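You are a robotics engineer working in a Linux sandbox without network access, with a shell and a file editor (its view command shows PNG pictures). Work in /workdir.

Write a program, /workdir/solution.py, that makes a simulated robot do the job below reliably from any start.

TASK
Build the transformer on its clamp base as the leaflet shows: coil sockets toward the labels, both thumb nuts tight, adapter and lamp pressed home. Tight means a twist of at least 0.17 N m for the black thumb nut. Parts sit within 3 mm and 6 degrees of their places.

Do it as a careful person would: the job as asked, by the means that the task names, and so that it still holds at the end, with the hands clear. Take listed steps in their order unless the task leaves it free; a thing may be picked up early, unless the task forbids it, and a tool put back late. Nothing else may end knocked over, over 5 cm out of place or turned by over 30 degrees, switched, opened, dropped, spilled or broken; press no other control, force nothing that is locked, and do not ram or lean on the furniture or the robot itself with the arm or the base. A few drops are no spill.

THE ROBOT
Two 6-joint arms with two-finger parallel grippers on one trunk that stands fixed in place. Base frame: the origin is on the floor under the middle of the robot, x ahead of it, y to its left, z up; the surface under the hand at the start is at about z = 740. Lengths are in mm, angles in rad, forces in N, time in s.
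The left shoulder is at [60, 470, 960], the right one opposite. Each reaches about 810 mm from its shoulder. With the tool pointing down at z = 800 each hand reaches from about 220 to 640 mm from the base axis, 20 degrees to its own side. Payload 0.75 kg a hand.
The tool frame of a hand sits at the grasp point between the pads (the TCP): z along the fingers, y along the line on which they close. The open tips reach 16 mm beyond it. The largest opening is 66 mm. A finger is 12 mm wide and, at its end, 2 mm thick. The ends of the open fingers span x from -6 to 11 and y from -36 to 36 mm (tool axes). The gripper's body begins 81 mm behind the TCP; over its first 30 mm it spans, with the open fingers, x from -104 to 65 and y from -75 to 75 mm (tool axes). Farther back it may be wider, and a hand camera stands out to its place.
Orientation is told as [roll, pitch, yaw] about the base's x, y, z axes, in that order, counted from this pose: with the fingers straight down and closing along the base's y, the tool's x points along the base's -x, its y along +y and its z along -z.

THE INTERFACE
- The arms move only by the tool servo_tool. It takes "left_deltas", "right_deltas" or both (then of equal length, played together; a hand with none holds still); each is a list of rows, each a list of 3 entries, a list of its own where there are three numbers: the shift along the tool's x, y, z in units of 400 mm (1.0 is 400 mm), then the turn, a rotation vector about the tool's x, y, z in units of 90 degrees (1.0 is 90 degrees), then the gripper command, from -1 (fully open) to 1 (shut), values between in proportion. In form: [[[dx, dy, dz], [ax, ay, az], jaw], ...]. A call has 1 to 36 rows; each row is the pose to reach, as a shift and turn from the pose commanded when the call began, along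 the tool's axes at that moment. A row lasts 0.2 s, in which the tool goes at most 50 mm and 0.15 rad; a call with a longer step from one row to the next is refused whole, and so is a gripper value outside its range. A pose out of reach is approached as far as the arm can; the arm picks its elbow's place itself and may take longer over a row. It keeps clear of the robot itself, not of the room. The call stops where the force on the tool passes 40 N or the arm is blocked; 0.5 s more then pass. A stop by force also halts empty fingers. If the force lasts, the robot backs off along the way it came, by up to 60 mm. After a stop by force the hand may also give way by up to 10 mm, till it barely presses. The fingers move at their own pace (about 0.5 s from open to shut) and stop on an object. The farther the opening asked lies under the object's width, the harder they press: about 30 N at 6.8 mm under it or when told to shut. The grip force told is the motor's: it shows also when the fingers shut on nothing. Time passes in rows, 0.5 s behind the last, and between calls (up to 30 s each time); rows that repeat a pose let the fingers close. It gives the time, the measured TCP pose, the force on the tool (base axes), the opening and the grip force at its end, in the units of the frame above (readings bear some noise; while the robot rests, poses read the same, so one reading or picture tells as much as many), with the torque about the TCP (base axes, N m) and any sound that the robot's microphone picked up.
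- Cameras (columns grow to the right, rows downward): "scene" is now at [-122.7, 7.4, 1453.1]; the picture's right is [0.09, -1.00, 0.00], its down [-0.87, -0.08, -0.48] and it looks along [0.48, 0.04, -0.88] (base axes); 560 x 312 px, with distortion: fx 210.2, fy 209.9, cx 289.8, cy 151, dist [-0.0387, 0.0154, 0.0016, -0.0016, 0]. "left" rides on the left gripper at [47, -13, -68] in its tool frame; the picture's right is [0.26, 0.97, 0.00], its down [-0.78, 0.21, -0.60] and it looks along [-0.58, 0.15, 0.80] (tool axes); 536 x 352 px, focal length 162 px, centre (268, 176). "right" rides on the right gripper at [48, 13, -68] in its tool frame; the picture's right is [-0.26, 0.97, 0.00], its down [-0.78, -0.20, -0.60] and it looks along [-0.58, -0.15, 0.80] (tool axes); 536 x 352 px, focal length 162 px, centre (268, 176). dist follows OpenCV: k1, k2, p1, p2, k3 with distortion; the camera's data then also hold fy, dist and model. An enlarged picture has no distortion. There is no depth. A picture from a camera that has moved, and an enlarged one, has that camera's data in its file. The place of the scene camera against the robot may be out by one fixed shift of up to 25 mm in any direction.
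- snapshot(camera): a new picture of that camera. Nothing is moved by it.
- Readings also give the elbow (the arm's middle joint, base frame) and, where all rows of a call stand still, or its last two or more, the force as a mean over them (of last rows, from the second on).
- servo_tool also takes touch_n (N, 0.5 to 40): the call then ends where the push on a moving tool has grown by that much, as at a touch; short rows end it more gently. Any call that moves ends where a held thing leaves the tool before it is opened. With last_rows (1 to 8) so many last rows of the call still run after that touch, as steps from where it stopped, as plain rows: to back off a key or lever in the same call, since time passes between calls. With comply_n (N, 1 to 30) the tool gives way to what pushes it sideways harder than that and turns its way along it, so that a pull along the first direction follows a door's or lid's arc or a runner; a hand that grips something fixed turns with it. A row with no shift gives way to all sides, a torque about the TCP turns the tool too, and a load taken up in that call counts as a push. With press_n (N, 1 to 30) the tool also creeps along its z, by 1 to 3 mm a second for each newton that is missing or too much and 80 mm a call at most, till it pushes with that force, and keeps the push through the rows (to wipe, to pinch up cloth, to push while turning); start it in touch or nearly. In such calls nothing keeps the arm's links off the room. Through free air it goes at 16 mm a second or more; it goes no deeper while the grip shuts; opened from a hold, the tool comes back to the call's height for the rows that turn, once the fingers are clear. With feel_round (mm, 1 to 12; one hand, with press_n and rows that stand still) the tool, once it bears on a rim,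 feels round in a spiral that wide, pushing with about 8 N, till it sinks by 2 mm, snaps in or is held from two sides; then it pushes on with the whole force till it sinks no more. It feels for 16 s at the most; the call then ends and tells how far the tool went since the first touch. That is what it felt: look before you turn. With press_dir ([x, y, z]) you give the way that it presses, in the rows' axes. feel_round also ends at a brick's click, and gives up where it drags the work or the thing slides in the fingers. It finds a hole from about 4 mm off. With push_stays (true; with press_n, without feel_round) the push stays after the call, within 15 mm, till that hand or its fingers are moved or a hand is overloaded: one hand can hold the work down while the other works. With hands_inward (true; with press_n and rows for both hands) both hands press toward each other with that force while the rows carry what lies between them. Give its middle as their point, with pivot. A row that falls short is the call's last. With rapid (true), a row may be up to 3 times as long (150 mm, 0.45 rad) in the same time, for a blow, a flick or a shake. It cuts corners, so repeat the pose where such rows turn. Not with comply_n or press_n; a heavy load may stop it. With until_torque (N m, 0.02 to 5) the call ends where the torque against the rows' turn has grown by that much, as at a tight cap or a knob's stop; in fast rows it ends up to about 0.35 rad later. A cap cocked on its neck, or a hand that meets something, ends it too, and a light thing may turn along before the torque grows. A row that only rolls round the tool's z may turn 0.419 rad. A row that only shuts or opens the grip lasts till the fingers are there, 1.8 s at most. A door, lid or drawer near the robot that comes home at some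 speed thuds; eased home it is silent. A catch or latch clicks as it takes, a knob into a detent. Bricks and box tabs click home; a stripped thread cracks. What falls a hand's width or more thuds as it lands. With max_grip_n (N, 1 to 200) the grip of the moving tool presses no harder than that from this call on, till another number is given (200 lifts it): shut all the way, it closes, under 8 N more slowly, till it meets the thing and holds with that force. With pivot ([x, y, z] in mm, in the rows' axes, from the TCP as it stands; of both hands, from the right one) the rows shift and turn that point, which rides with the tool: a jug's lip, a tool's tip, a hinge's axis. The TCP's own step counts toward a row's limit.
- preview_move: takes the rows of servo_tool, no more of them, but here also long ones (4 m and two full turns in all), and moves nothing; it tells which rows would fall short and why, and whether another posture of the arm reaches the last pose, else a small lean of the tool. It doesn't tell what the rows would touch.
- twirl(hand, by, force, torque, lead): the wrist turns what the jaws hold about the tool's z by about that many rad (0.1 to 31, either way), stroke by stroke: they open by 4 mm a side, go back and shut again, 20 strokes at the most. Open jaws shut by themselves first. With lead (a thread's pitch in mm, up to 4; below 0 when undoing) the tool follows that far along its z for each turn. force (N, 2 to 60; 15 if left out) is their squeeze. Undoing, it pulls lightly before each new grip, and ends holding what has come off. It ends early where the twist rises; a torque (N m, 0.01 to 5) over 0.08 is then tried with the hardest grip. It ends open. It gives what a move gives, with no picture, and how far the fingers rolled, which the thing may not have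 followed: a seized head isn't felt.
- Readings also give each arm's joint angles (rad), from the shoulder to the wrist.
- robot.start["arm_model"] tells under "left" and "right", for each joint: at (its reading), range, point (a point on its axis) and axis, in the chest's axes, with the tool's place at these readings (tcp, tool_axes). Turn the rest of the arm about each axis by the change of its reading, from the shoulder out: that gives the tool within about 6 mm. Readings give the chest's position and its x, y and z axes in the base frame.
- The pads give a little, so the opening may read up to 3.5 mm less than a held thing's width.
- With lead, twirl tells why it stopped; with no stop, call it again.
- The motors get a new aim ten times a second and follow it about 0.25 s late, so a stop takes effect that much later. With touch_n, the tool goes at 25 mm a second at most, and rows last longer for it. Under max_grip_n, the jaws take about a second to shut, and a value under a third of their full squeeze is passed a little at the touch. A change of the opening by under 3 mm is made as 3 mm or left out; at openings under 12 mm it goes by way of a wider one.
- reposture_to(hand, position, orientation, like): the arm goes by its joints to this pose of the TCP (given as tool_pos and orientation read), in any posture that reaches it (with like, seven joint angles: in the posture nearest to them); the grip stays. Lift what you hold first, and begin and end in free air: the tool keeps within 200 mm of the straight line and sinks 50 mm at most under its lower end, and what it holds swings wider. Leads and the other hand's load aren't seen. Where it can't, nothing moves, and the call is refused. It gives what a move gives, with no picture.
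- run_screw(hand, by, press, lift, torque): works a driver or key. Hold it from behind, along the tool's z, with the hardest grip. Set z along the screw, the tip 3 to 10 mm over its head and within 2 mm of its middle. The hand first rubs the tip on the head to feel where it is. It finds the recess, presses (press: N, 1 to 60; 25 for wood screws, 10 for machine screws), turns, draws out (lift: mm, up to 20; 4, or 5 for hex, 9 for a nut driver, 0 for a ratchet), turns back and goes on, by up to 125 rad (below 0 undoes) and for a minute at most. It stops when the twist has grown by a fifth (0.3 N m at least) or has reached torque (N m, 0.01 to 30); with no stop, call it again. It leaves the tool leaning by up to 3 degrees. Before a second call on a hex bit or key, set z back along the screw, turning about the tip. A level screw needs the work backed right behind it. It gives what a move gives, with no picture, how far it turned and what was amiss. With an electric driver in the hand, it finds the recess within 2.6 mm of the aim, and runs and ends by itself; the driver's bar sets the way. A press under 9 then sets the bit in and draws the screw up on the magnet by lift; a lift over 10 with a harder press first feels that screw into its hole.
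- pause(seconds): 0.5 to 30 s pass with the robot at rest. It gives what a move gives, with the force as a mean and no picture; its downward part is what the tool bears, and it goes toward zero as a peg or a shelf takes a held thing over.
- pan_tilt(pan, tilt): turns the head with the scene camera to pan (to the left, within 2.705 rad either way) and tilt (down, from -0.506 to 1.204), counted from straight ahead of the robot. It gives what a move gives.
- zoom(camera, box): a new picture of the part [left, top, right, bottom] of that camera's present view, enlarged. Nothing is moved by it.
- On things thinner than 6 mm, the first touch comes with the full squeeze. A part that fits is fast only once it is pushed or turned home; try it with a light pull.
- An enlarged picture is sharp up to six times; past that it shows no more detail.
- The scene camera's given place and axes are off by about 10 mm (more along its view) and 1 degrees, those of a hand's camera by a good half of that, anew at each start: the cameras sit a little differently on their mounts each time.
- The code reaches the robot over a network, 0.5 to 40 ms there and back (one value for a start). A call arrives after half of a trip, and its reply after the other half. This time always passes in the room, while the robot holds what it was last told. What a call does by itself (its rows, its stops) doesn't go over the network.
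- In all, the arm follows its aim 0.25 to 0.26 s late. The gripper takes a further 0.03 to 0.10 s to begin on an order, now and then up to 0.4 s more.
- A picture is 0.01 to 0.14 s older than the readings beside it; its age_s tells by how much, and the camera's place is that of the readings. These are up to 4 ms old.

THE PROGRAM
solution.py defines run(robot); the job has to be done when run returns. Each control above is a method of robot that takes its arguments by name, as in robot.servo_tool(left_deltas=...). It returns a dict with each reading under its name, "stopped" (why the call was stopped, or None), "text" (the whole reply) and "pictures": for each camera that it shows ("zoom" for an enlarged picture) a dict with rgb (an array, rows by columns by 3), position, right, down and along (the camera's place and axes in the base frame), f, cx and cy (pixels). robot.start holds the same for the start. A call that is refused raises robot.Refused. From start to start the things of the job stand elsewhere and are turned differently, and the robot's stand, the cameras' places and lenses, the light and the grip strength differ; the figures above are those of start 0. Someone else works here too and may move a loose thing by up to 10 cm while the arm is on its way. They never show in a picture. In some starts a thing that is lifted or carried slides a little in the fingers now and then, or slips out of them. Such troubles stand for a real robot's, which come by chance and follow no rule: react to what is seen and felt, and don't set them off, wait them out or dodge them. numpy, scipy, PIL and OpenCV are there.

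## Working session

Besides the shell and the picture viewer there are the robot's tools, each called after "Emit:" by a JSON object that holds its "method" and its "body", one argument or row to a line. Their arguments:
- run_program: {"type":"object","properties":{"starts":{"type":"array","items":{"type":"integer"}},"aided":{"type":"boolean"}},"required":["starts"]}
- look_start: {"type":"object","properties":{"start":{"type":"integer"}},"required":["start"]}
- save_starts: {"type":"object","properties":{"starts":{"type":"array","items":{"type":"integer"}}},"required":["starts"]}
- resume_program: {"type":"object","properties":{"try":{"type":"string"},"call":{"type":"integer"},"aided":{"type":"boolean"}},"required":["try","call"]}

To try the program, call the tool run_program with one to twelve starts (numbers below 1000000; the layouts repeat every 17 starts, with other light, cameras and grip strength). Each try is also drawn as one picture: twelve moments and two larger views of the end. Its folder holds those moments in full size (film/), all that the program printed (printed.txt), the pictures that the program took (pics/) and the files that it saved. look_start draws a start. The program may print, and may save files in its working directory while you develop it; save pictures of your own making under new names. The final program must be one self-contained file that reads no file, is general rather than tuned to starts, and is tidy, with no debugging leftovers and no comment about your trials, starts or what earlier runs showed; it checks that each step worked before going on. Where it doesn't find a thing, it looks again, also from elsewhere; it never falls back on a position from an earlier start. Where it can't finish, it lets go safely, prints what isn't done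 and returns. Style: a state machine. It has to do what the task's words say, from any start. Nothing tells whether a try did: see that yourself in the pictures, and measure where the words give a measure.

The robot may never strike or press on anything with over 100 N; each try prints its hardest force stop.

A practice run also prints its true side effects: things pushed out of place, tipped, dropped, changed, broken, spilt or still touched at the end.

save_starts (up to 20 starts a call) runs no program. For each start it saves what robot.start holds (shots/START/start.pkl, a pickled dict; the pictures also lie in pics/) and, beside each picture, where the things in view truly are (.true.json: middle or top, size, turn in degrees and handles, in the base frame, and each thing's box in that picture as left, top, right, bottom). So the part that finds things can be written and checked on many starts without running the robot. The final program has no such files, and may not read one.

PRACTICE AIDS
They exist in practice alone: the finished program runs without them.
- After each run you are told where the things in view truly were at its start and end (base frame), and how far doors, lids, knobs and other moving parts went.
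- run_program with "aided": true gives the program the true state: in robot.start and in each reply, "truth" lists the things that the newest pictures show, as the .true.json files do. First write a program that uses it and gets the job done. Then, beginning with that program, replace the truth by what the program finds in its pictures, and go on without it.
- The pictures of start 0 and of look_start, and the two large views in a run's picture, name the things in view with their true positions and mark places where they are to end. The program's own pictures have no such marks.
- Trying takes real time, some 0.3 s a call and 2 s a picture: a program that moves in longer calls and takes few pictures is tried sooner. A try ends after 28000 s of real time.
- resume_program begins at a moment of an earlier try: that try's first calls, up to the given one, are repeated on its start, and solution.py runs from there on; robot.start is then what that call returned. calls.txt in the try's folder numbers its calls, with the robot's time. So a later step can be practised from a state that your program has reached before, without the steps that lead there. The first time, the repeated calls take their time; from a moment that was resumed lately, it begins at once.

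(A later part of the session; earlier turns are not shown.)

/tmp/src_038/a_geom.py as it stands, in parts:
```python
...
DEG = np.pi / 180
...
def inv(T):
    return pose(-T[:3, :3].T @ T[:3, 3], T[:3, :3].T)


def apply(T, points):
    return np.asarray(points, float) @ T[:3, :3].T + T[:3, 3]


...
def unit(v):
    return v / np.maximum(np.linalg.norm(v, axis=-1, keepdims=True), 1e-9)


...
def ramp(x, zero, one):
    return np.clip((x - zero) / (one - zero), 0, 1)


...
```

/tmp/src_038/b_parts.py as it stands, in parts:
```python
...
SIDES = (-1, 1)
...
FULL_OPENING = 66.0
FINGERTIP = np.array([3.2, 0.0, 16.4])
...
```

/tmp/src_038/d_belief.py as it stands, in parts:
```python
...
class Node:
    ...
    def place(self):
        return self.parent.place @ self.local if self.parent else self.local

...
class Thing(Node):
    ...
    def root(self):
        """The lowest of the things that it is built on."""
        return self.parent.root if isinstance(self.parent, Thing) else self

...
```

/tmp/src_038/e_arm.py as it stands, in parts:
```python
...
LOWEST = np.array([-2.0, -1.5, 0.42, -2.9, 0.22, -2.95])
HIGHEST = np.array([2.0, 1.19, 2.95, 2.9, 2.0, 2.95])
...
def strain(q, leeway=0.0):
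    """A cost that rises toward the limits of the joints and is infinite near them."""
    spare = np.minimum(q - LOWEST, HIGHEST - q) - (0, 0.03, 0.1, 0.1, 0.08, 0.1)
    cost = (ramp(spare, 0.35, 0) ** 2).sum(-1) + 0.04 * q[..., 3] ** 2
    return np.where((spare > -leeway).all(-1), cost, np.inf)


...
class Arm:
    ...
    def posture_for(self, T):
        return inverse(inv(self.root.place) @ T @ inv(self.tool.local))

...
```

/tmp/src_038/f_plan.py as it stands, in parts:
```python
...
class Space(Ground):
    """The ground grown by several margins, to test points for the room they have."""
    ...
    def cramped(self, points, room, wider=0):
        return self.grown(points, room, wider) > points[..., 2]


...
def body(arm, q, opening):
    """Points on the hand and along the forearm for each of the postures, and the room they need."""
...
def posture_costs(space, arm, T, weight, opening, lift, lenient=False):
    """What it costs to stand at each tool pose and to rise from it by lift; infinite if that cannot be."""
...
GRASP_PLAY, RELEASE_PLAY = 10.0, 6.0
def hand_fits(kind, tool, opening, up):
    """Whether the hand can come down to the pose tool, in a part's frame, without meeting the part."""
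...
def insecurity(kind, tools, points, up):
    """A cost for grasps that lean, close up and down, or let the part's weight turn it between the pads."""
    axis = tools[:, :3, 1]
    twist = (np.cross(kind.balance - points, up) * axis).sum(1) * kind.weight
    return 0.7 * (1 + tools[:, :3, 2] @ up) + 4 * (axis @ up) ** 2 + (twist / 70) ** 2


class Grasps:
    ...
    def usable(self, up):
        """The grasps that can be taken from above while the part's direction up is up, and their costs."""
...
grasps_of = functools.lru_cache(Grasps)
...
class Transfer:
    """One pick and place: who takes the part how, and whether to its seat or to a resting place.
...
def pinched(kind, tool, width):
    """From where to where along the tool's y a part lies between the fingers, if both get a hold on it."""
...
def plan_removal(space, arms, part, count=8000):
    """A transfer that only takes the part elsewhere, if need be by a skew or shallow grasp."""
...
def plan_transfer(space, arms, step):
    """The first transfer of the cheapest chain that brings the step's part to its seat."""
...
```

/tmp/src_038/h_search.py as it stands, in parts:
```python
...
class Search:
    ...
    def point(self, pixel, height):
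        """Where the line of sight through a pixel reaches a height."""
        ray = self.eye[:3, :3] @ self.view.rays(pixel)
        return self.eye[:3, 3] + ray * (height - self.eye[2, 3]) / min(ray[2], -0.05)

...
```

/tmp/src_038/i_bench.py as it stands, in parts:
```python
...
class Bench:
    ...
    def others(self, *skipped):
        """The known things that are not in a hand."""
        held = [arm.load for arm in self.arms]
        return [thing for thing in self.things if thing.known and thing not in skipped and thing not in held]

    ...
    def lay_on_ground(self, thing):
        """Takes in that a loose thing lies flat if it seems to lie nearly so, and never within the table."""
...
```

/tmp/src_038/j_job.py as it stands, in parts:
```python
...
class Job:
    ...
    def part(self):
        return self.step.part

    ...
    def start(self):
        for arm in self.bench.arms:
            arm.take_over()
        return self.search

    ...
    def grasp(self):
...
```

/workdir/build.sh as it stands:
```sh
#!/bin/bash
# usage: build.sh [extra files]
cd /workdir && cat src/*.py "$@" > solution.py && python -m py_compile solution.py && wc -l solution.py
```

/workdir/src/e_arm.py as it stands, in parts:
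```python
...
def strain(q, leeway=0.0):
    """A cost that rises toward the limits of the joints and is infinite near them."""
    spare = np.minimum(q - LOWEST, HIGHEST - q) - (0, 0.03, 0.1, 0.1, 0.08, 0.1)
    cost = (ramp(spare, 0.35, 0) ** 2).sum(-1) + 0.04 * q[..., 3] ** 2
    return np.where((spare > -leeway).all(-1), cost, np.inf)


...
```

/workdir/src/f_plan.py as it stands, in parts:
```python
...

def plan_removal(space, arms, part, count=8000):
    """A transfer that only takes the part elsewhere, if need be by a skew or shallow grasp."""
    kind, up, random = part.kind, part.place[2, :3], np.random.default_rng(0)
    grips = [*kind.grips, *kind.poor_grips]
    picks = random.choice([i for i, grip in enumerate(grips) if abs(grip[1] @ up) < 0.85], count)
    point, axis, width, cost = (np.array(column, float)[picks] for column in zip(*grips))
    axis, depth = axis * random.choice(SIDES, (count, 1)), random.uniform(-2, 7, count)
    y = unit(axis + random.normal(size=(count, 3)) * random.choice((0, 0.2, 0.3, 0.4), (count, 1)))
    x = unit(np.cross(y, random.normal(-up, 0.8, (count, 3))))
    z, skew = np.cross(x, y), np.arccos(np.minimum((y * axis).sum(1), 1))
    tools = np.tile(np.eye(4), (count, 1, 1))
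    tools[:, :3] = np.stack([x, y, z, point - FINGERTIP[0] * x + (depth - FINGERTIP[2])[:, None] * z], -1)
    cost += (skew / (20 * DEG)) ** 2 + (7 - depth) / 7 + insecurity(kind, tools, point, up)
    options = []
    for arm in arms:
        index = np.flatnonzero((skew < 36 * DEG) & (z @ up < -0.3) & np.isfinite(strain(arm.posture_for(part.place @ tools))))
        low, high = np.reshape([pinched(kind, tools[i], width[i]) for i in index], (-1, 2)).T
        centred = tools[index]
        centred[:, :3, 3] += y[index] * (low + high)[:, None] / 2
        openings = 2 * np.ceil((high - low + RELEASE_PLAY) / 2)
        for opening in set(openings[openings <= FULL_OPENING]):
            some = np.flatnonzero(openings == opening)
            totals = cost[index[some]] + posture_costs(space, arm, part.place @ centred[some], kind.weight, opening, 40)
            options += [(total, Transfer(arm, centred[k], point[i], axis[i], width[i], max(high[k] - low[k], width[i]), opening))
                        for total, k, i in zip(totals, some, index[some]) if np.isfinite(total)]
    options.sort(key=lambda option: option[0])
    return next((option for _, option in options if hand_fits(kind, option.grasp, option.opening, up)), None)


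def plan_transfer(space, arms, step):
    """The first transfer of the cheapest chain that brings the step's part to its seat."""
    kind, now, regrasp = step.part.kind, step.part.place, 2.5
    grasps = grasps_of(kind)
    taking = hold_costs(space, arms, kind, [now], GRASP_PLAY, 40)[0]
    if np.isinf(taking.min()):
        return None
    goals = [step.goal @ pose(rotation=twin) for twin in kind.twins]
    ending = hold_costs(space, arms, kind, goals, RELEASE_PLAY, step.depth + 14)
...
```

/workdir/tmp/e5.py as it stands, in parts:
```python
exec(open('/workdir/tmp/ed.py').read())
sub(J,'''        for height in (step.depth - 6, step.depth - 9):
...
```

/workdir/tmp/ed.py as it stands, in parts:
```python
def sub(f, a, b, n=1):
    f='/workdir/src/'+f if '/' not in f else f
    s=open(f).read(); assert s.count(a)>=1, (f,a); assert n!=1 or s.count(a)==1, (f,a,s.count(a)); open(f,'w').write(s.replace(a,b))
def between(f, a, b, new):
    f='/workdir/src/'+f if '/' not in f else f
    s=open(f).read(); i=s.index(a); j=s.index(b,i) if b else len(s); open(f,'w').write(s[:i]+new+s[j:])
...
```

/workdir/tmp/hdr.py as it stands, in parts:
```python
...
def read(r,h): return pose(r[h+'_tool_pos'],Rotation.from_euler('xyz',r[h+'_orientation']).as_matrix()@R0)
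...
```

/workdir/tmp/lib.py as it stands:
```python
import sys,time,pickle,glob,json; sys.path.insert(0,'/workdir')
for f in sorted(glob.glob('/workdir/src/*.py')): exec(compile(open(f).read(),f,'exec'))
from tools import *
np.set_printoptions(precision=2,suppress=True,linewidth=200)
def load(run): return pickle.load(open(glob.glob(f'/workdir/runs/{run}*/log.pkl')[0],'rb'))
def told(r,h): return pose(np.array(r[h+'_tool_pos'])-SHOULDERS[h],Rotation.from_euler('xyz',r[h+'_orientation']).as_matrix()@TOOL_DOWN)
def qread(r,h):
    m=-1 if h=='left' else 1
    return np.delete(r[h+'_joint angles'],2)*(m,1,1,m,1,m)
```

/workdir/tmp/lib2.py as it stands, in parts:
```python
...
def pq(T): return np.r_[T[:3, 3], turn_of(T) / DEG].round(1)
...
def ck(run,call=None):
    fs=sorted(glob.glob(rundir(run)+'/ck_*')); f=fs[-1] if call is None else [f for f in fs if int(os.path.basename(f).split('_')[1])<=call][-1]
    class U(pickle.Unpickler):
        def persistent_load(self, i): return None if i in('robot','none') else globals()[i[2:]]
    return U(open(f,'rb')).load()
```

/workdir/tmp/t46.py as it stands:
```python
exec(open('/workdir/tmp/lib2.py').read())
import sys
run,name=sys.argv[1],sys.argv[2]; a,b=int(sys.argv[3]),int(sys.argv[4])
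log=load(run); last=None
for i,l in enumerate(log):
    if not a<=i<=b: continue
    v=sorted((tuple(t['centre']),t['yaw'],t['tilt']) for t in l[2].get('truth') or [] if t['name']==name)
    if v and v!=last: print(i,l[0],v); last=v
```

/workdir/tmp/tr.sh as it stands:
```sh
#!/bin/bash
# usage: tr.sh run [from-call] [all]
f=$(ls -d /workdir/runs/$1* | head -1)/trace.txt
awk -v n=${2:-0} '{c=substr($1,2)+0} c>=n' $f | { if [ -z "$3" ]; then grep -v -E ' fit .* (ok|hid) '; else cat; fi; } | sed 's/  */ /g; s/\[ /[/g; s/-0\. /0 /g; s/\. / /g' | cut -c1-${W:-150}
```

```bash
cd /workdir && python - <<'E'
import pickle,glob
s=pickle.load(open(sorted(glob.glob('shots/*/start.pkl'))[0],'rb'))
for j in s['arm_model']['right'] if isinstance(s['arm_model']['right'],list) else s['arm_model']['right'].items(): print(j)
E
cat tmp/lib2.py | head -60; cat tmp/t45.py; ls runs/038_start61 | head -80 | tr '\n' ' '
```

```text
('at', [0.91403, 0.33039, 0.0, 1.23674, 0.00052, 1.58877, 0.91089])
('range', [[-3.05433, 3.05433], [-1.81514, 1.22173], [0.0, 0.0], [0.03491, 3.10669], [-3.05433, 3.05433], [-1.8326, 2.19911], [-3.05433, 3.05433]])
('point', [[60.0, -470.0, -48.1], [60.0, -470.0, 0.0], [60.0, -470.0, 0.0], [153.8, -348.3, 264.5], [275.9, -189.9, 265.2], [337.0, -110.8, 265.6], [336.0, -111.9, 160.8]])
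('axis', [[0.0, 0.0, 1.0], [-0.7919, 0.6106, 0.0], [0.0, 0.0, 0.0], [-0.7919, 0.6106, 0.0], [0.6106, 0.7919, 0.0037], [-0.7919, 0.6106, 0.0005], [-0.0091, -0.011, -0.9999]])
('slides', [False, False, False, False, False, False, False])
('tcp', [335.3, -112.9, 65.9])
('tool_axes', [[-1.0, -0.0022, 0.0083], [-0.0023, 0.9999, -0.011], [-0.0083, -0.011, -0.9999]])
import os
exec(open('/workdir/tmp/lib.py').read())
say=lambda *a:None
def rundir(run): return glob.glob(f'/workdir/runs/{run}*')[0]
def picture(run,call):
    d=rundir(run); log=load(run); z=[i for i,l in enumerate(log) if l[0]=='zoom']
    files=sorted(glob.glob(d+'/pics/*_zoom.png'),key=lambda f:int(os.path.basename(f).split('_')[0]))
    files=files[len(files)-len(z):]
    p=dict(log[call][2]['pictures']['zoom']); p['rgb']=cv2.imread(files[z.index(call)])[...,::-1]; return p
def fitcase(run,name):
    c=pickle.load(open(f'{rundir(run)}/fits/{name}.pkl','rb')); v=View(picture(run,c['call']),c['gain'])
    bl=[(globals()[n].shape if isinstance(n,str) and isinstance(globals()[n],Kind) else globals()[n] if isinstance(n,str) else fingers(round(n)),T,m) for n,T,m in c['blockers']]
    return c,v,bl
def dq(c): return np.r_[c[:3], c[3:] / DEG].round(1)
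def pq(T): return np.r_[T[:3, 3], turn_of(T) / DEG].round(1)
def draw(view,fits,k=1.5):
    im = np.clip(view.rgb, 0, 255).astype(np.uint8)[..., ::-1]
    im = cv2.resize(cv2.LUT(im, (255 * (np.arange(256) / 255) ** .7).astype(np.uint8)), None, fx=k, fy=k, interpolation=cv2.INTER_CUBIC)
    for f in fits:
        if not hasattr(f, 'edge'): continue
        for p, w in zip(view.project(apply(f.T, f.edge.local)), f.weight):
            x, y = ((p + .5) * k - .5).round().astype(int)
            cv2.rectangle(im, (x, y), (x + 1, y + 1), (0, 255, 0) if w > .5 else (255, 0, 255), -1)
    return im
def ck(run,call=None):
    fs=sorted(glob.glob(rundir(run)+'/ck_*')); f=fs[-1] if call is None else [f for f in fs if int(os.path.basename(f).split('_')[1])<=call][-1]
    class U(pickle.Unpickler):
        def persistent_load(self, i): return None if i in('robot','none') else globals()[i[2:]]
    return U(open(f,'rb')).load()
__name__='x'
src=open('/workdir/tmp/tplan.py').read(); exec(src[:src.index("    st.part.local=st.goal; return txt")]+"    st.part.local=st.goal; return txt\n")
job=layout(0); b=job.bench
for k,st in enumerate(job.steps):
    if k in (5,):
      out=[]
      for r,R in enumerate(st.part.kind.rests):
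        for (x,y),yaw in (((350,-120),0.5),((340,220),2)):
            Rr=rot_z(yaw)@R; keep=st.part.local
            st.part.local=pose((x,y,BOARD_TOP-(st.part.kind.skin@Rr[2]).min()),Rr)
            for t in b.things[3:]:
                if t is not st.part and not any(s.part is t for s in job.steps[:k]): t.known=False
            st.part.known=True
            out.append(f'r{r} '+plan(job,st,False).split(':')[1][:60])
      print(st.part.name,'|'.join(out),flush=True)
    st.part.local=st.goal; st.part.known=True
calls.txt ck_0002_search.pkl ck_0036_choose.pkl ck_0051_align.pkl ck_0080_choose.pkl ck_0109_choose.pkl ck_0124_align.pkl ck_0151_choose.pkl ck_0168_align.pkl ck_0213_choose.pkl ck_0232_align.pkl ck_0271_choose.pkl ck_0286_align.pkl ck_0313_choose.pkl ck_0328_align.pkl ck_0349_run_down.pkl ck_0439_tighten.pkl ck_0481_choose.pkl ck_0497_align.pkl ck_0518_run_down.pkl ck_0616_tighten.pkl ck_0666_choose.pkl ck_0674_choose.pkl ck_0677_choose.pkl ck_0699_choose.pkl ck_0714_align.pkl ck_0733_press.pkl ck_0756_choose.pkl ck_0776_search.pkl ck_0786_choose.pkl ck_0790_choose.pkl ck_0793_choose.pkl ck_0796_choose.pkl ck_0799_choose.pkl ck_0802_choose.pkl ck_0805_choose.pkl ck_0808_choose.pkl ck_0811_choose.pkl ck_0814_choose.pkl ck_0817_choose.pkl ck_0820_choose.pkl ck_0823_choose.pkl ck_0826_choose.pkl ck_0829_choose.pkl ck_0832_choose.pkl ck_0835_choose.pkl ck_0838_choose.pkl ck_0841_choose.pkl ck_0844_choose.pkl ck_0847_choose.pkl ck_0850_choose.pkl ck_0853_choose.pkl film film.png fits log.pkl pics printed.txt solution.py trace.txt 
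```

```bash
cd /workdir && ls runs/038_start61/fits/*.jpg | tail -60 | head -22 | tr '\n' ' '; python tmp/t46.py 038_start61 "white lamp module" 600 800 | tail -12
```

```text
runs/038_start61/fits/0694_right.jpg runs/038_start61/fits/0699_right.jpg runs/038_start61/fits/0703_left.jpg runs/038_start61/fits/0706_left.jpg runs/038_start61/fits/0707_left.jpg runs/038_start61/fits/0709_left.jpg runs/038_start61/fits/0711_left.jpg runs/038_start61/fits/0714_left.jpg runs/038_start61/fits/0717_left.jpg runs/038_start61/fits/0718_scene.jpg runs/038_start61/fits/0720_left.jpg runs/038_start61/fits/0721_scene.jpg runs/038_start61/fits/0723_left.jpg runs/038_start61/fits/0724_scene.jpg runs/038_start61/fits/0726_left.jpg runs/038_start61/fits/0727_scene.jpg runs/038_start61/fits/0729_left.jpg runs/038_start61/fits/0730_scene.jpg runs/038_start61/fits/0732_left.jpg runs/038_start61/fits/0733_scene.jpg runs/038_start61/fits/0736_left.jpg runs/038_start61/fits/0737_scene.jpg 600 servo_tool [((634.0, -94.0, 754.0), -19.0, 85)]
771 servo_tool [((634.0, -94.0, 755.0), -13.0, 87)]
772 servo_tool [((633.0, -94.0, 791.0), -13.0, 87)]
774 servo_tool [((675.0, -93.0, 748.0), 88.0, 90)]
```

```bash
cd /workdir && ls runs/038_start61/fits/*.jpg | tail -32 | xargs -n1 basename | tr '\n' ' '; rm -f tmp/a.png; python tools.py tmp/a.png 3 0.6 $(ls runs/038_start61/fits/07{6,7}*_right.jpg | tail -6)
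```

```text
0752_left.jpg 0756_left.jpg 0760_right.jpg 0762_right.jpg 0765_right.jpg 0766_right.jpg 0768_right.jpg 0770_right.jpg 0773_right.jpg 0786_scene.jpg 0790_right.jpg 0793_right.jpg 0796_right.jpg 0799_right.jpg 0802_right.jpg 0805_right.jpg 0808_right.jpg 0811_right.jpg 0814_right.jpg 0817_right.jpg 0820_right.jpg 0823_right.jpg 0826_right.jpg 0829_right.jpg 0832_right.jpg 0835_right.jpg 0838_right.jpg 0841_right.jpg 0844_right.jpg 0847_right.jpg 0850_right.jpg 0853_right.jpg 
```

View /workdir/tmp/a.png

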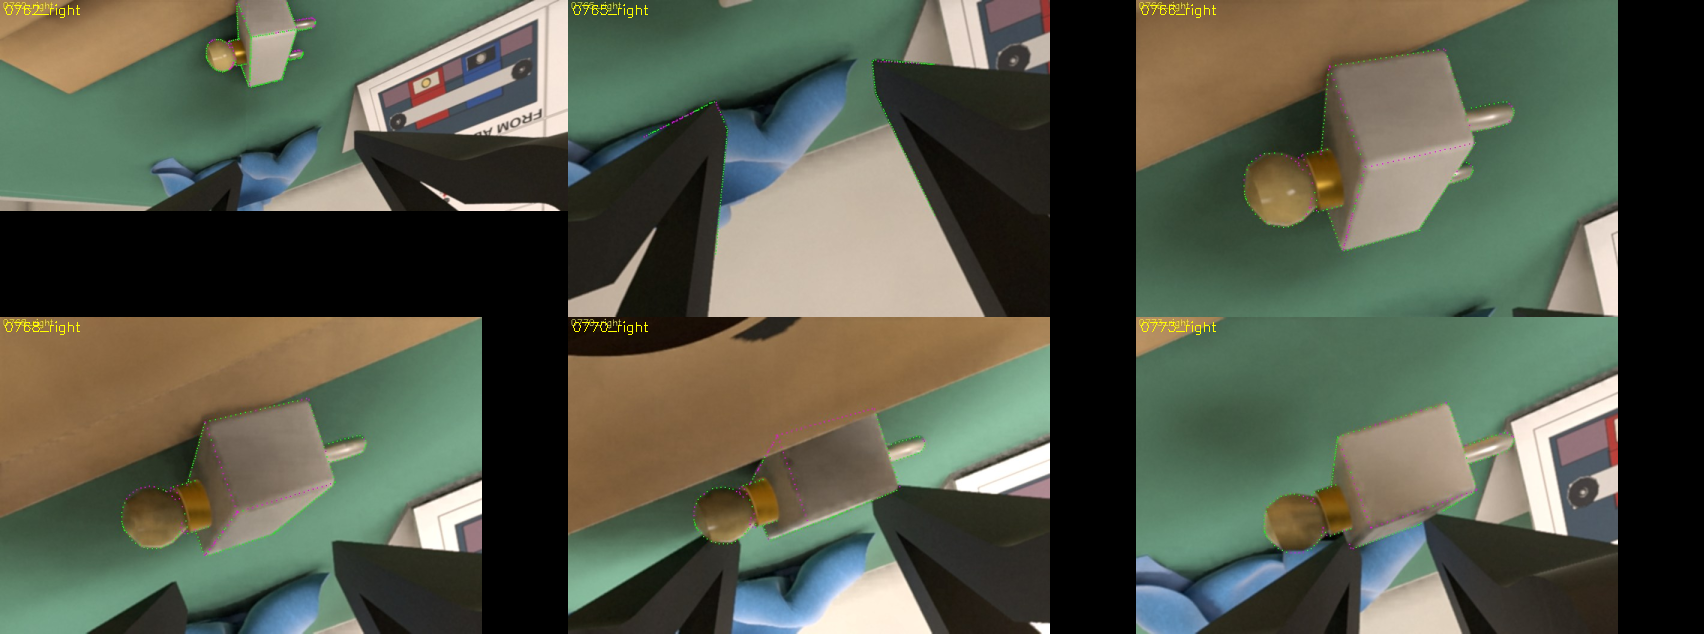

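```bash
cd /workdir && python tmp/t46.py 038_start61 "white lamp module" 0 780 | tail -12;  python tmp/t46.py 038_start61 "coax adapter" 0 700 | tail -12; W=170 tmp/tr.sh 038_start61 | grep -n 'lamp\|adapter' | head -20; cat tmp/t46.py
```

```text
0 start [((633.0, -94.0, 754.0), -20.0, 85)]
416 servo_tool [((633.0, -94.0, 754.0), -19.0, 85)]
451 servo_tool [((634.0, -94.0, 754.0), -19.0, 85)]
771 servo_tool [((634.0, -94.0, 755.0), -13.0, 87)]
772 servo_tool [((633.0, -94.0, 791.0), -13.0, 87)]
774 servo_tool [((675.0, -93.0, 748.0), 88.0, 90)]
0 start [((490.0, -188.0, 757.0), 165.0, 90)]
99 servo_tool [((490.0, -189.0, 757.0), 164.0, 90)]
100 servo_tool [((490.0, -189.0, 757.0), 165.0, 90)]
689 servo_tool [((490.0, -189.0, 758.0), 165.0, 90)]
690 servo_tool [((489.0, -189.0, 793.0), 165.0, 90)]
692 servo_tool [((397.0, -56.0, 779.0), -120.0, 90)]
695 servo_tool [((398.0, -55.0, 764.0), -120.0, 91)]
696 servo_tool [((397.0, -55.0, 758.0), -120.0, 91)]
697 servo_tool [((398.0, -55.0, 757.0), -120.0, 90)]
11:[15 10s] locate scene lamp False 1.25 [652.2 -101 754.3 85 -1.4 -29.6] 0.7
12:[15 10s] locate scene adapter False 1.36 [519.1 -201.2 748.5 10.7 122 122 ] 0.72
251:[666 702s] adapter right at [500.8 -189.2 748.5 15.2 119.6 119.5] grasp [13.3 17.9 0 90 0 0 ] rest [399.7 -54.8 757.5 52.4 -90.7 -90.7]
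253:[670 713s] fit r adapter JUMP n184 s0.63 v1.00 m44 [-8.1 0.2 8 -0.4 0.1 -0.6]
254:[674 713s] locate right adapter False 1.37 [496.7 -189 752.6 15.5 119.7 119.2] 0.59
256:[674 713s] adapter right at [496.5 -189.1 752.6 14.8 119.3 119.2] grasp [0 10.2 1.9 63.7 63.7 -72.7] rest [399.7 -54.8 757.5 52.4 -90.7 -90.7]
259:[677 721s] adapter right at [492.1 -186.9 754.5 15.5 119.4 118.6] grasp [0 13.4 3.2 69.3 69.3 -69.3] rest [399.7 -54.8 757.5 52.4 -90.7 -90.7]
270:[699 743s] adapter left at [399.3 -54.6 757.5 52.2 -90.7 -91 ] grasp [0 7.7 7 110.4 -110.4 29.6] rest False
299:[756 803s] check adapter 0.69 [-0.8 0.1 0.1 2.8 0.2 -0.9] T[-1 0 -1.] y179 t1
301:[756 803s] lamp right at [636.4 -90.8 754.1 85.3 -1.2 -28.8] grasp [9.9 15.9 3.8 -70.5 112.1 -77 ] rest False
303:[762 814s] locate right lamp False 1.23 [637.6 -91.1 752.8 85.7 -2.3 -25.8] 0.57
309:[773 824s] fit r lamp JUMP n137 s0.60 v0.95 m60 [-0.3 3.5 1.3 -10.5 1.4 -14.5]
313:[774 826s] SETBACK lamp the right arm was stopped: stopped in row 4 (right hand): the held thing left the tool; the commanded pose is now the measured one
317:[786 834s] locate scene lamp False 1.18 [677.4 -91.7 748.5 69.3 -69.3 -69.3] 0.73
321:[790 841s] locate right lamp False 1.1 [678.5 -92.5 748.5 69.3 -69.3 -69.3] 0.69
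324:[793 845s] locate right lamp False 1.08 [679.3 -87.9 748.5 69.3 -69.3 -69.3] 0.66
327:[796 851s] locate right lamp False 1.24 [683.1 -93.7 748.5 69.3 -69.3 -69.3] 0.66
330:[799 854s] locate right lamp False 0.99 [679.5 -91.3 748.5 73.7 -61.9 -61.9] 0.65
333:[802 859s] locate right lamp False 0.95 [679.4 -87.7 748.5 69.3 -69.3 -69.3] 0.63
336:[805 864s] locate right lamp False 1.26 [682.9 -93.3 748.5 69.3 -69.3 -69.3] 0.67
exec(open('/workdir/tmp/lib2.py').read())
import sys
run,name=sys.argv[1],sys.argv[2]; a,b=int(sys.argv[3]),int(sys.argv[4])
log=load(run); last=None
for i,l in enumerate(log):
    if not a<=i<=b: continue
    v=sorted((tuple(t['centre']),t['yaw'],t['tilt']) for t in l[2].get('truth') or [] if t['name']==name)
    if v and v!=last: print(i,l[0],v); last=v
```

```bash
cd /workdir && cat > tmp/t60.py <<'E'
exec(open('/workdir/tmp/lib2.py').read())
import sys
for call in (756,790):
    job=ck('038_start61',call); b=job.bench; part=job.steps[-1].part; b.lay_on_ground(part)
    print(call,pq(part.place)); space=Space(b.others(part)); arm=b.arms[1]
    g=grasps_of(part.kind); idx,own=g.usable(part.place[2,:3]); T=part.place@g.tool[idx]; q=arm.posture_for(T)
    rows=[]
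    for k in range(len(idx)):
        pts,room=body(arm,q[k][None],g.width[idx[k]]+10); hit=space.cramped(pts,room)[0]
        spare=np.minimum(q[k]-LOWEST,HIGHEST-q[k])
        if spare.min()>-0.02 and hit.sum()<3: rows.append((own[k],g.width[idx[k]],g.point[idx[k]],q[k].round(2),hit.sum(),round(np.degrees(np.arccos(-T[k,2,2])))))
    for r in sorted(rows,key=lambda r:r[0])[:14]: print(np.round(r[0],2),*r[1:])
    t=plan_removal(space,b.arms,part); print(t and (pq(t.grasp),t.point,t.width,t.span,arm.posture_for(part.place@t.grasp).round(2)))
E
python tmp/t60.py
```

```text
756 [636.4 -90.8 754.1  85.3  -1.2 -28.8]
(array([  9.9,  15.9,   3.8, -70.5, 112.1, -77. ]), array([16.5,  8. ,  0. ]), np.float64(22.0), np.float64(37.99784576005753), array([ 0.65,  1.14,  0.85, -0.62,  0.54,  1.09]))
790 [678.7 -92.1 748.5  68.3 -71.  -70.8]
None
```

```bash
cd /workdir && cat > tmp/t60.py <<'E'
exec(open('/workdir/tmp/lib2.py').read())
import sys
for call in (756,790):
    job=ck('038_start61',call); b=job.bench; part=job.steps[-1].part; b.lay_on_ground(part)
    print(call,pq(part.place), part.place[:3,:3].round(2).tolist()); space=Space(b.others(part)); arm=b.arms[1]
    print(arm.root.place[:3,3], pq(arm.tool.local))
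    g=grasps_of(part.kind); idx,own=g.usable(part.place[2,:3]); T=part.place@g.tool[idx]; q=arm.posture_for(T)
    rows=[]
    for k in range(len(idx)):
        pts,room=body(arm,q[k][None],g.width[idx[k]]+10); hit=space.cramped(pts,room)[0]
        spare=np.minimum(q[k]-LOWEST,HIGHEST-q[k])
        rows.append((-spare.min(),own[k],g.width[idx[k]],g.point[idx[k]],q[k].round(2),hit.sum(),round(np.degrees(np.arccos(-T[k,2,2])))))
    for r in sorted(rows,key=lambda r:r[0])[:8]: print(np.round(r[:2],2),*r[2:])
E
python tmp/t60.py
```

```text
756 [636.4 -90.8 754.1  85.3  -1.2 -28.8] [[0.9, 0.31, -0.32], [-0.33, -0.0, -0.94], [-0.29, 0.95, 0.1]]
[  59.43 -470.74  963.73] [ 0. -0. -0.  0.  0. -0.]
[0.09 2.05] 22 [-16.5   8.    0. ] [ 0.61  1.28  0.34 -0.03  1.62 -2.2 ] 0 6
[0.09 2.05] 22 [-16.5   8.    0. ] [ 0.61  1.28  0.34 -0.03  1.62  0.93] 0 6
[0.09 2.05] 22 [-16.5   8.    0. ] [ 0.64  1.28  0.34 -0.14  1.55  0.96] 6 8
[0.09 2.05] 22 [-16.5   8.    0. ] [ 0.65  1.28  0.34 -0.14  1.55 -2.17] 6 8
[0.09 2.06] 22 [-16.5   8.    0. ] [ 0.58  1.28  0.34  0.07  1.7  -2.23] 0 11
[0.09 1.55] 22 [-16.5   8.    0. ] [ 0.61  1.28  0.34 -0.03  1.62 -2.2 ] 0 6
[0.1  2.06] 22 [-16.5   8.    0. ] [0.57 1.29 0.34 0.07 1.7  0.91] 0 11
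[0.1  1.55] 22 [-16.5   8.    0. ] [ 0.61  1.29  0.34 -0.03  1.62  0.93] 0 6
790 [678.7 -92.1 748.5  68.3 -71.  -70.8] [[-0.04, -0.0, -1.0], [-1.0, 0.0, 0.04], [-0.0, 1.0, -0.0]]
[  59.47 -470.71  963.63] [-0.5 -0.  -0.8 -0.   0.   0. ]
[0.1 2. ] 22 [16.5  8.   0. ] [0.53 1.29 0.34 0.   1.51 2.13] 10 0
[0.1 2. ] 22 [16.5  8.   0. ] [ 0.53  1.29  0.34 -0.    1.5  -1.  ] 7 0
[0.1 2. ] 22 [-16.5   8.    0. ] [0.56 1.29 0.34 0.   1.51 2.17] 20 0
[0.1 2. ] 22 [-16.5   8.    0. ] [ 0.57  1.29  0.34 -0.    1.5  -0.96] 23 0
[0.11 2.01] 22 [16.5  8.   0. ] [ 0.5   1.3   0.34  0.11  1.44 -1.04] 20 8
[0.11 2.01] 22 [-16.5   8.    0. ] [ 0.54  1.3   0.34  0.11  1.43 -1.01] 14 8
[0.11 2.01] 22 [16.5  8.   0. ] [ 0.56  1.3   0.34 -0.11  1.58  2.17] 2 8
[0.11 2.01] 22 [-16.5   8.    0. ] [ 0.6   1.3   0.34 -0.11  1.58  2.21] 21 8
```

```bash
cd /workdir && ls -d runs/*start10 runs/*start27 runs/*start44 2>/dev/null; for r in $(ls -d runs/*start10 runs/*start27 | xargs -n1 basename); do echo $r; W=190 tmp/tr.sh $r | grep -A7 'lamp right at\|lamp left at' | grep -v '==' | head -24; done 2>/dev/null | tail -50; python tmp/tplan.py 9 $(seq 0 16) 2>/dev/null | cut -c1-260 | grep -i 'remov\|none' | head -30
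```

```text
runs/007_start10
runs/013_start27
runs/033_start10
007_start10
013_start27
033_start10
[742 876s] lamp right at [636.5 -90.6 754.1 85.3 -1.2 -28.7] grasp [-3.1 4.6 11.4 102.4 98.5 -18.6] rest False
[750 888s] locate right lamp 1.3 [636.4 -90.1 753.9 85.4 -0.8 -27 ] 0.61
[750 888s] lamp right at [636.3 -90.2 753.9 85.4 -1.4 -26.4] grasp [-3.6 11 11.5 105.8 -116.2 56.6] rest False
[758 900s] off [-10.7 3.6 -12.5 -0.1 0.3 -0.1]
[760 902s] off [-10.4 3.9 -11.2 -0.1 -0.3 0.3]
[762 903s] off [-1.1 -1 0.4 0.2 -0.2 0.1]
[763 904s] width 33.1 34.0 32.9
[765 906s] in hand [0.6 -3.9 -0.7 -13.2 3.1 -10 ]
--
[773 916s] lamp right at [400.3 -121.1 757.7 88 14.5 14.9] grasp [0 10.4 -0.5 80.2 -80.2 61.5] rest [401.3 -25.2 757.5 64.3 -76.6 -76.6]
[780 924s] off [-5.5 0 -18.4 -0.1 0.6 -0.1]
[782 926s] off [-5 0.1 -16.1 -0.2 0.2 -0.2]
[784 927s] off [-0.1 -0.5 0.1 0.1 0.3 0 ]
[785 929s] width 33.1 34 32.8
[787 930s] in hand [0.5 0 0.5 0.3 -1.5 -0.2]
--
[795 942s] lamp left at [400.6 -25.9 757.7 64 -76.9 -75.9] grasp [0 10.7 8.7 105.7 -105.7 35.9] rest False
[803 957s] off [-14.2 0.2 -13.6 0 0.4 0.1]
[805 958s] off [-12.8 0.1 -9.7 -0.1 0.4 -0.1]
[807 960s] off [0.4 -0.8 0.7 0 0.6 0.1]
[808 961s] width 32.7 34 33.0
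[810 963s] in hand [0.8 0.3 0.4 0.3 1 -0.5]
--
[848 999s] lamp left at [457.8 88.9 819.4 1 -1.9 -91.1] grasp [0 0.5 10.4 -119.3 119.3 15.7] rest False
```

```bash
cd /workdir && cat > tmp/e1.py <<'E'
exec(open('/workdir/tmp/ed.py').read())
sub(E,'''    cost = (ramp(spare, 0.35, 0) ** 2).sum(-1) + 0.04 * q[..., 3] ** 2
    return np.where((spare > -leeway).all(-1), cost, np.inf)''','''    cost = (ramp(spare, 0.35, 0) ** 2).sum(-1) + 3 * ramp(spare[..., 1], 0, -0.04) + 0.04 * q[..., 3] ** 2
    return np.where((spare > -np.maximum(leeway, (0, 0.04, 0, 0, 0, 0))).all(-1), cost, np.inf)''')
between(F,'def plan_removal(','def plan_transfer(','''def plan_removal(space, arms, part, count=50000):
    """A transfer that only takes the part elsewhere, if need be by a skew or shallow grasp."""
    kind, up, random = part.kind, part.place[2, :3], np.random.default_rng(0)
    grips = [*kind.grips, *kind.poor_grips]
    picks = random.choice([i for i, grip in enumerate(grips) if abs(grip[1] @ up) < 0.85], count)
    point, axis, width, cost = (np.array(column, float)[picks] for column in zip(*grips))
    axis, depth = axis * random.choice(SIDES, (count, 1)), random.uniform(-2, 7, count)
    y = unit(axis + random.normal(size=(count, 3)) * random.choice((0, 0.2, 0.3, 0.4), (count, 1)))
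    x = unit(np.cross(y, random.normal(-up, 0.8, (count, 3))))
    z, skew = np.cross(x, y), np.arccos(np.minimum((y * axis).sum(1), 1))
    tools = np.tile(np.eye(4), (count, 1, 1))
    tools[:, :3] = np.stack([x, y, z, point - FINGERTIP[0] * x + (depth - FINGERTIP[2])[:, None] * z], -1)
    cost += (1 + cost) * ((skew / (20 * DEG)) ** 2 + (7 - depth) / 7) + insecurity(kind, tools, point, up)
    proper, options = np.flatnonzero((skew < 36 * DEG) & (z @ up < -0.3)), []
    for arm, nominal in itertools.product(arms, set(width)):
        index = proper[width[proper] == nominal]
        index = index[np.isfinite(strain(arm.posture_for(part.place @ tools[index])))][:3000]
        rough = cost[index] + posture_costs(space, arm, part.place @ tools[index], kind.weight, nominal + RELEASE_PLAY, 40)
        index = index[np.argsort(rough)[:min(np.isfinite(rough).sum(), 300)]]
        low, high = np.reshape([pinched(kind, tools[i], nominal) for i in index], (-1, 2)).T
        centred, span = tools[index], np.maximum(high - low, nominal)
        centred[:, :3, 3] += y[index] * (low + high)[:, None] / 2
        openings = 2 * np.ceil((span + RELEASE_PLAY) / 2)
        for opening in set(openings[openings <= FULL_OPENING]):
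            some = np.flatnonzero(openings == opening)
            totals = cost[index[some]] + (3 * (span[some] / nominal - 1)) ** 2
            totals += posture_costs(space, arm, part.place @ centred[some], kind.weight, opening, 40)
            options += [(total, Transfer(arm, centred[k], point[i], axis[i], nominal, span[k], opening))
                        for total, k, i in zip(totals, some, index[some]) if np.isfinite(total)]
    options.sort(key=lambda option: option[0])
    return next((option for _, option in options if hand_fits(kind, option.grasp, option.opening, up)), None)


''')
E
python tmp/e1.py; cat tmp/ed.py; ./build.sh dev/log.py dev/main.py; cat > tmp/t60.py <<'E'
exec(open('/workdir/tmp/lib2.py').read())
import sys,time
for call in (756,790):
    job=ck('038_start61',call); b=job.bench; part=job.steps[-1].part; b.lay_on_ground(part)
    space=Space(b.others(part)); arm=b.arms[1]
    print(plan_transfer(space,b.arms,job.steps[-1]))
    t0=time.time(); t=plan_removal(space,b.arms,part); print(time.time()-t0)
    if t: print(pq(t.grasp),t.point,t.width,t.span,arm.posture_for(part.place@t.grasp).round(2),'skew',np.degrees(np.arccos(abs(t.grasp[:3,1]@t.axis))),'point in tool',apply(inv(t.grasp),t.point).round(1))
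E
python tmp/t60.py
```

```text
def sub(f, a, b, n=1):
    f='/workdir/src/'+f if '/' not in f else f
    s=open(f).read(); assert s.count(a)>=1, (f,a); assert n!=1 or s.count(a)==1, (f,a,s.count(a)); open(f,'w').write(s.replace(a,b))
def between(f, a, b, new):
    f='/workdir/src/'+f if '/' not in f else f
    s=open(f).read(); i=s.index(a); j=s.index(b,i) if b else len(s); open(f,'w').write(s[:i]+new+s[j:])
A,B,C,D,E,F,G,H,I,J='a_geom.py b_parts.py c_vision.py d_belief.py e_arm.py f_plan.py g_eyes.py h_search.py i_bench.py j_job.py'.split()
2692 solution.py
None
0.14918208122253418
[ -3.1   4.7  11.2 102.8  96.6 -18.5] [0. 0. 0.] 34.0 38.700873493194045 [0.44 1.15 0.85 0.81 0.68 2.21] skew 16.62250863765092 point in tool [ 3.2 -0.3 12.1]
None
0.07491278648376465
```

```bash
cd /workdir && python tmp/t46.py 038_start56 "clamp bar" 0 1200 | cut -c1-80 | awk 'NR<60'; W=170 tmp/tr.sh 038_start56 | grep -n 'SETBACK\|locate.* bar\|bar .* at' | sed -n 1,75p
```

```text
0 start [((472.0, 315.0, 764.0), -90.0, 0)]
236 servo_tool [((472.0, 314.0, 799.0), -90.0, 0)]
238 servo_tool [((449.0, 234.0, 760.0), -44.0, 140)]
293 servo_tool [((450.0, 234.0, 760.0), -45.0, 142)]
294 servo_tool [((450.0, 233.0, 760.0), -44.0, 138)]
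349 servo_tool [((450.0, 234.0, 761.0), -45.0, 96)]
350 servo_tool [((451.0, 235.0, 760.0), -45.0, 90)]
487 servo_tool [((451.0, 235.0, 760.0), -44.0, 90)]
488 servo_tool [((451.0, 235.0, 794.0), -45.0, 90)]
490 servo_tool [((306.0, -18.0, 777.0), -60.0, 91)]
493 servo_tool [((308.0, -17.0, 765.0), -59.0, 91)]
494 servo_tool [((309.0, -18.0, 762.0), -60.0, 91)]
495 servo_tool [((309.0, -18.0, 760.0), -59.0, 90)]
518 servo_tool [((310.0, -17.0, 760.0), -60.0, 90)]
519 servo_tool [((311.0, -17.0, 760.0), -60.0, 90)]
602 servo_tool [((309.0, -18.0, 760.0), -61.0, 90)]
604 servo_tool [((307.0, -19.0, 760.0), -62.0, 90)]
606 servo_tool [((306.0, -20.0, 760.0), -62.0, 90)]
607 servo_tool [((305.0, -21.0, 760.0), -63.0, 90)]
770 servo_tool [((306.0, -20.0, 760.0), -67.0, 94)]
771 servo_tool [((306.0, -21.0, 795.0), -67.0, 94)]
773 servo_tool [((356.0, -92.0, 785.0), -2.0, 86)]
776 servo_tool [((356.0, -92.0, 772.0), -2.0, 86)]
777 servo_tool [((355.0, -92.0, 766.0), -2.0, 86)]
778 servo_tool [((354.0, -94.0, 760.0), -2.0, 90)]
794 servo_tool [((354.0, -95.0, 760.0), -2.0, 90)]
796 servo_tool [((355.0, -98.0, 760.0), -3.0, 90)]
797 servo_tool [((355.0, -98.0, 761.0), -2.0, 72)]
798 servo_tool [((355.0, -98.0, 793.0), -2.0, 72)]
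800 servo_tool [((376.0, -52.0, 809.0), 155.0, 93)]
801 servo_tool [((372.0, -25.0, 776.0), -161.0, 97)]
804 servo_tool [((374.0, -25.0, 765.0), -160.0, 97)]
805 servo_tool [((373.0, -26.0, 761.0), -161.0, 97)]
806 servo_tool [((374.0, -27.0, 760.0), -161.0, 90)]
8:[15 10s] locate scene bar False 1.21 [477.8 306.7 764 0 0 -90.1] 0.69
118:[223 249s] bar left at [472.1 312.7 764.4 0.7 -1.1 -90 ] grasp [3.2 0 9.9 0 180 0 ] rest False
128:[238 268s] SETBACK bar the left arm was stopped: stopped in row 6 (left hand): the held thing left the tool; the commanded pose is now the measured one
132:[250 274s] locate scene bar False 0 False None
133:[250 274s] locate scene bar True 0 False None
134:[261 282s] locate left bar False 0.67 [463.7 222.8 754 0 0 140 ] 0.23
139:[263 288s] bar left at [456.4 232.1 753.3 -0.9 -6 135.7] grasp [-22.9 -0.3 13.9 -176.3 8.7 -10.3] rest False
141:[272 293s] locate left bar False 0.95 [451.2 232.4 754.6 -1.2 -5.9 136 ] 0.27
144:[272 293s] bar left at [450.4 233 755.2 -2.3 -5.7 135.9] grasp [34.6 0 13.7 179.6 0 -11.8] rest False
146:[284 299s] locate left bar False 1.18 [449.9 232.7 754.6 -2.5 -5.2 135.8] 0.35
153:[293 308s] SETBACK bar the left arm was stopped: stopped in row 2 (left hand): the force on the tool passed its limit at 40 N (the readings are from after the stop); the 
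157:[305 315s] locate scene bar False 0 False None
158:[305 315s] locate scene bar True 0 False None
159:[316 322s] locate left bar False 0.69 [444 239.8 754 0 0 140 ] 0.27
164:[318 328s] bar left at [452.6 235.3 754.9 -2.2 4.6 136.1] grasp [-39.2 0 13.4 180 0 0 ] rest False
166:[327 333s] locate left bar False 0.88 [452.9 229.4 755.4 -1.4 1.6 135.6] 0.35
168:[327 333s] bar left at [454.7 227.6 755.6 -0.5 -0.3 135.7] grasp [-26.1 0 11.2 176.5 0 35.1] rest False
170:[339 338s] locate left bar False 0.96 [453.1 229.2 755.2 -1.6 -3.3 135.8] 0.23
179:[349 348s] SETBACK bar it is not between the fingers
183:[361 354s] locate scene bar False 0 False None
184:[361 354s] locate scene bar True 0 False None
185:[372 362s] locate left bar False 0.49 [398.6 281.3 760 37.9 104.1 104.1] 0.32
186:[372 362s] locate left bar True 0.49 [398.6 281.3 760 37.9 104.1 104.1] 0.32
187:[382 366s] locate left bar False 0.41 [440.9 242.7 760 37.9 104.1 104.1] 0.29
188:[382 366s] locate left bar True 0.41 [440.9 242.7 760 37.9 104.1 104.1] 0.29
189:[392 370s] locate left bar False 0.37 [488.6 210.2 760 37.9 104.1 104.1] 0.28
190:[392 370s] locate left bar True 0.37 [488.6 210.2 760 37.9 104.1 104.1] 0.28
191:[402 374s] locate left bar False 0 False None
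192:[402 374s] locate left bar True 0 False None
193:[413 384s] locate right bar False 0 False None
194:[413 384s] locate right bar True 0 False None
195:[423 388s] locate right bar False 0 False None
196:[423 388s] locate right bar True 0 False None
197:[433 391s] locate right bar False 0 False None
198:[433 391s] locate right bar True 0 False None
199:[443 394s] locate right bar False 0 False None
200:[443 394s] locate right bar True 0 False None
201:[443 394s] SETBACK bar the bar is not in sight
205:[453 399s] locate scene bar False 0 False None
206:[453 399s] locate scene bar True 0 False None
207:[463 405s] locate left bar False 0.57 [399.1 281.1 760 37.9 104.1 104.1] 0.37
208:[463 405s] locate left bar True 0.57 [399.1 281.1 760 37.9 104.1 104.1] 0.37
209:[473 409s] locate left bar False 0.66 [440.8 243 760 37.9 104.1 104.1] 0.54
213:[475 413s] bar left at [451.7 232.7 760 41.3 101.2 101.3] grasp [34.5 10.4 0 89.8 -7.3 -7.3] rest False
226:[497 443s] bar right at [310.6 -21.8 760 52.4 90.7 90.7] grasp [-4.7 8.9 0 89.8 7.2 7.2] rest False
230:[501 456s] bar left at [311.2 -22.3 760 52.7 90.4 90.3] grasp [0.4 10.4 0 89 -15.7 -15.7] rest False
234:[505 469s] bar right at [311.1 -22.4 760 52.7 90.3 90.4] grasp [-4.7 8.9 0 89.8 7.2 7.2] rest False
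241:[519 493s] SETBACK bar the right arm was stopped: stopped in row 6 (right hand): the held thing left the tool; the commanded pose is now the measured one
245:[531 500s] locate scene bar False 0 False None
246:[531 500s] locate scene bar True 0 False None
247:[541 506s] locate left bar False 0 False None
248:[541 506s] locate left bar True 0 False None
249:[551 509s] locate left bar False 0 False None
250:[551 509s] locate left bar True 0.28 [356.5 248.4 794.2 -36.9 -1.4 96.1] 0.24
251:[561 513s] locate left bar False 0 False None
252:[561 513s] locate left bar True 0 False None
253:[571 516s] locate left bar False 0.3 [301.6 -11.6 760 52.4 90.7 90.7] 0.33
254:[571 516s] locate left bar True 0.3 [301.6 -11.6 760 52.4 90.7 90.7] 0.33
255:[583 528s] locate right bar False 0.71 [287.6 7.8 760 52.4 90.7 90.7] 0.58
259:[585 533s] bar right at [290.2 -2.2 760.6 51.8 88.7 91.9] grasp [-4.7 8.9 0 89.8 7.1 7.1] rest False
261:[594 541s] locate right bar False 1.34 [306.8 -10.3 760 52.4 90.7 90.7] 0.79
263:[594 541s] bar right at [311.4 -17.9 760 52.3 90.8 90.7] grasp [-4.7 8.9 0 89.8 7.2 7.2] rest False
271:[606 554s] SETBACK bar the hand does not get to it
276:[617 562s] locate scene bar False 0 False None
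277:[617 562s] locate scene bar True 0 False None
278:[627 568s] locate left bar False 0 False None
279:[627 568s] locate left bar True 0 False None
280:[637 571s] locate left bar False 0 False None
281:[637 571s] locate left bar True 0.25 [356 248.4 794.2 -36.9 -1.4 96.1] 0.22
282:[647 575s] locate left bar False 0 False None
283:[647 575s] locate left bar True 0 False None
284:[657 578s] locate left bar False 0.28 [297.6 -13.5 760 52.4 90.7 90.7] 0.32
285:[657 578s] locate left bar True 0.28 [298.8 -17.3 760 52.4 90.7 90.7] 0.31
286:[669 590s] locate right bar False 0.64 [266.3 29.1 760 52.4 90.7 90.7] 0.43
290:[671 596s] bar left at [263.8 35.4 762.4 57.1 89.9 87.9] grasp [-4.6 9 0 89.8 6.7 6.7] rest False
```

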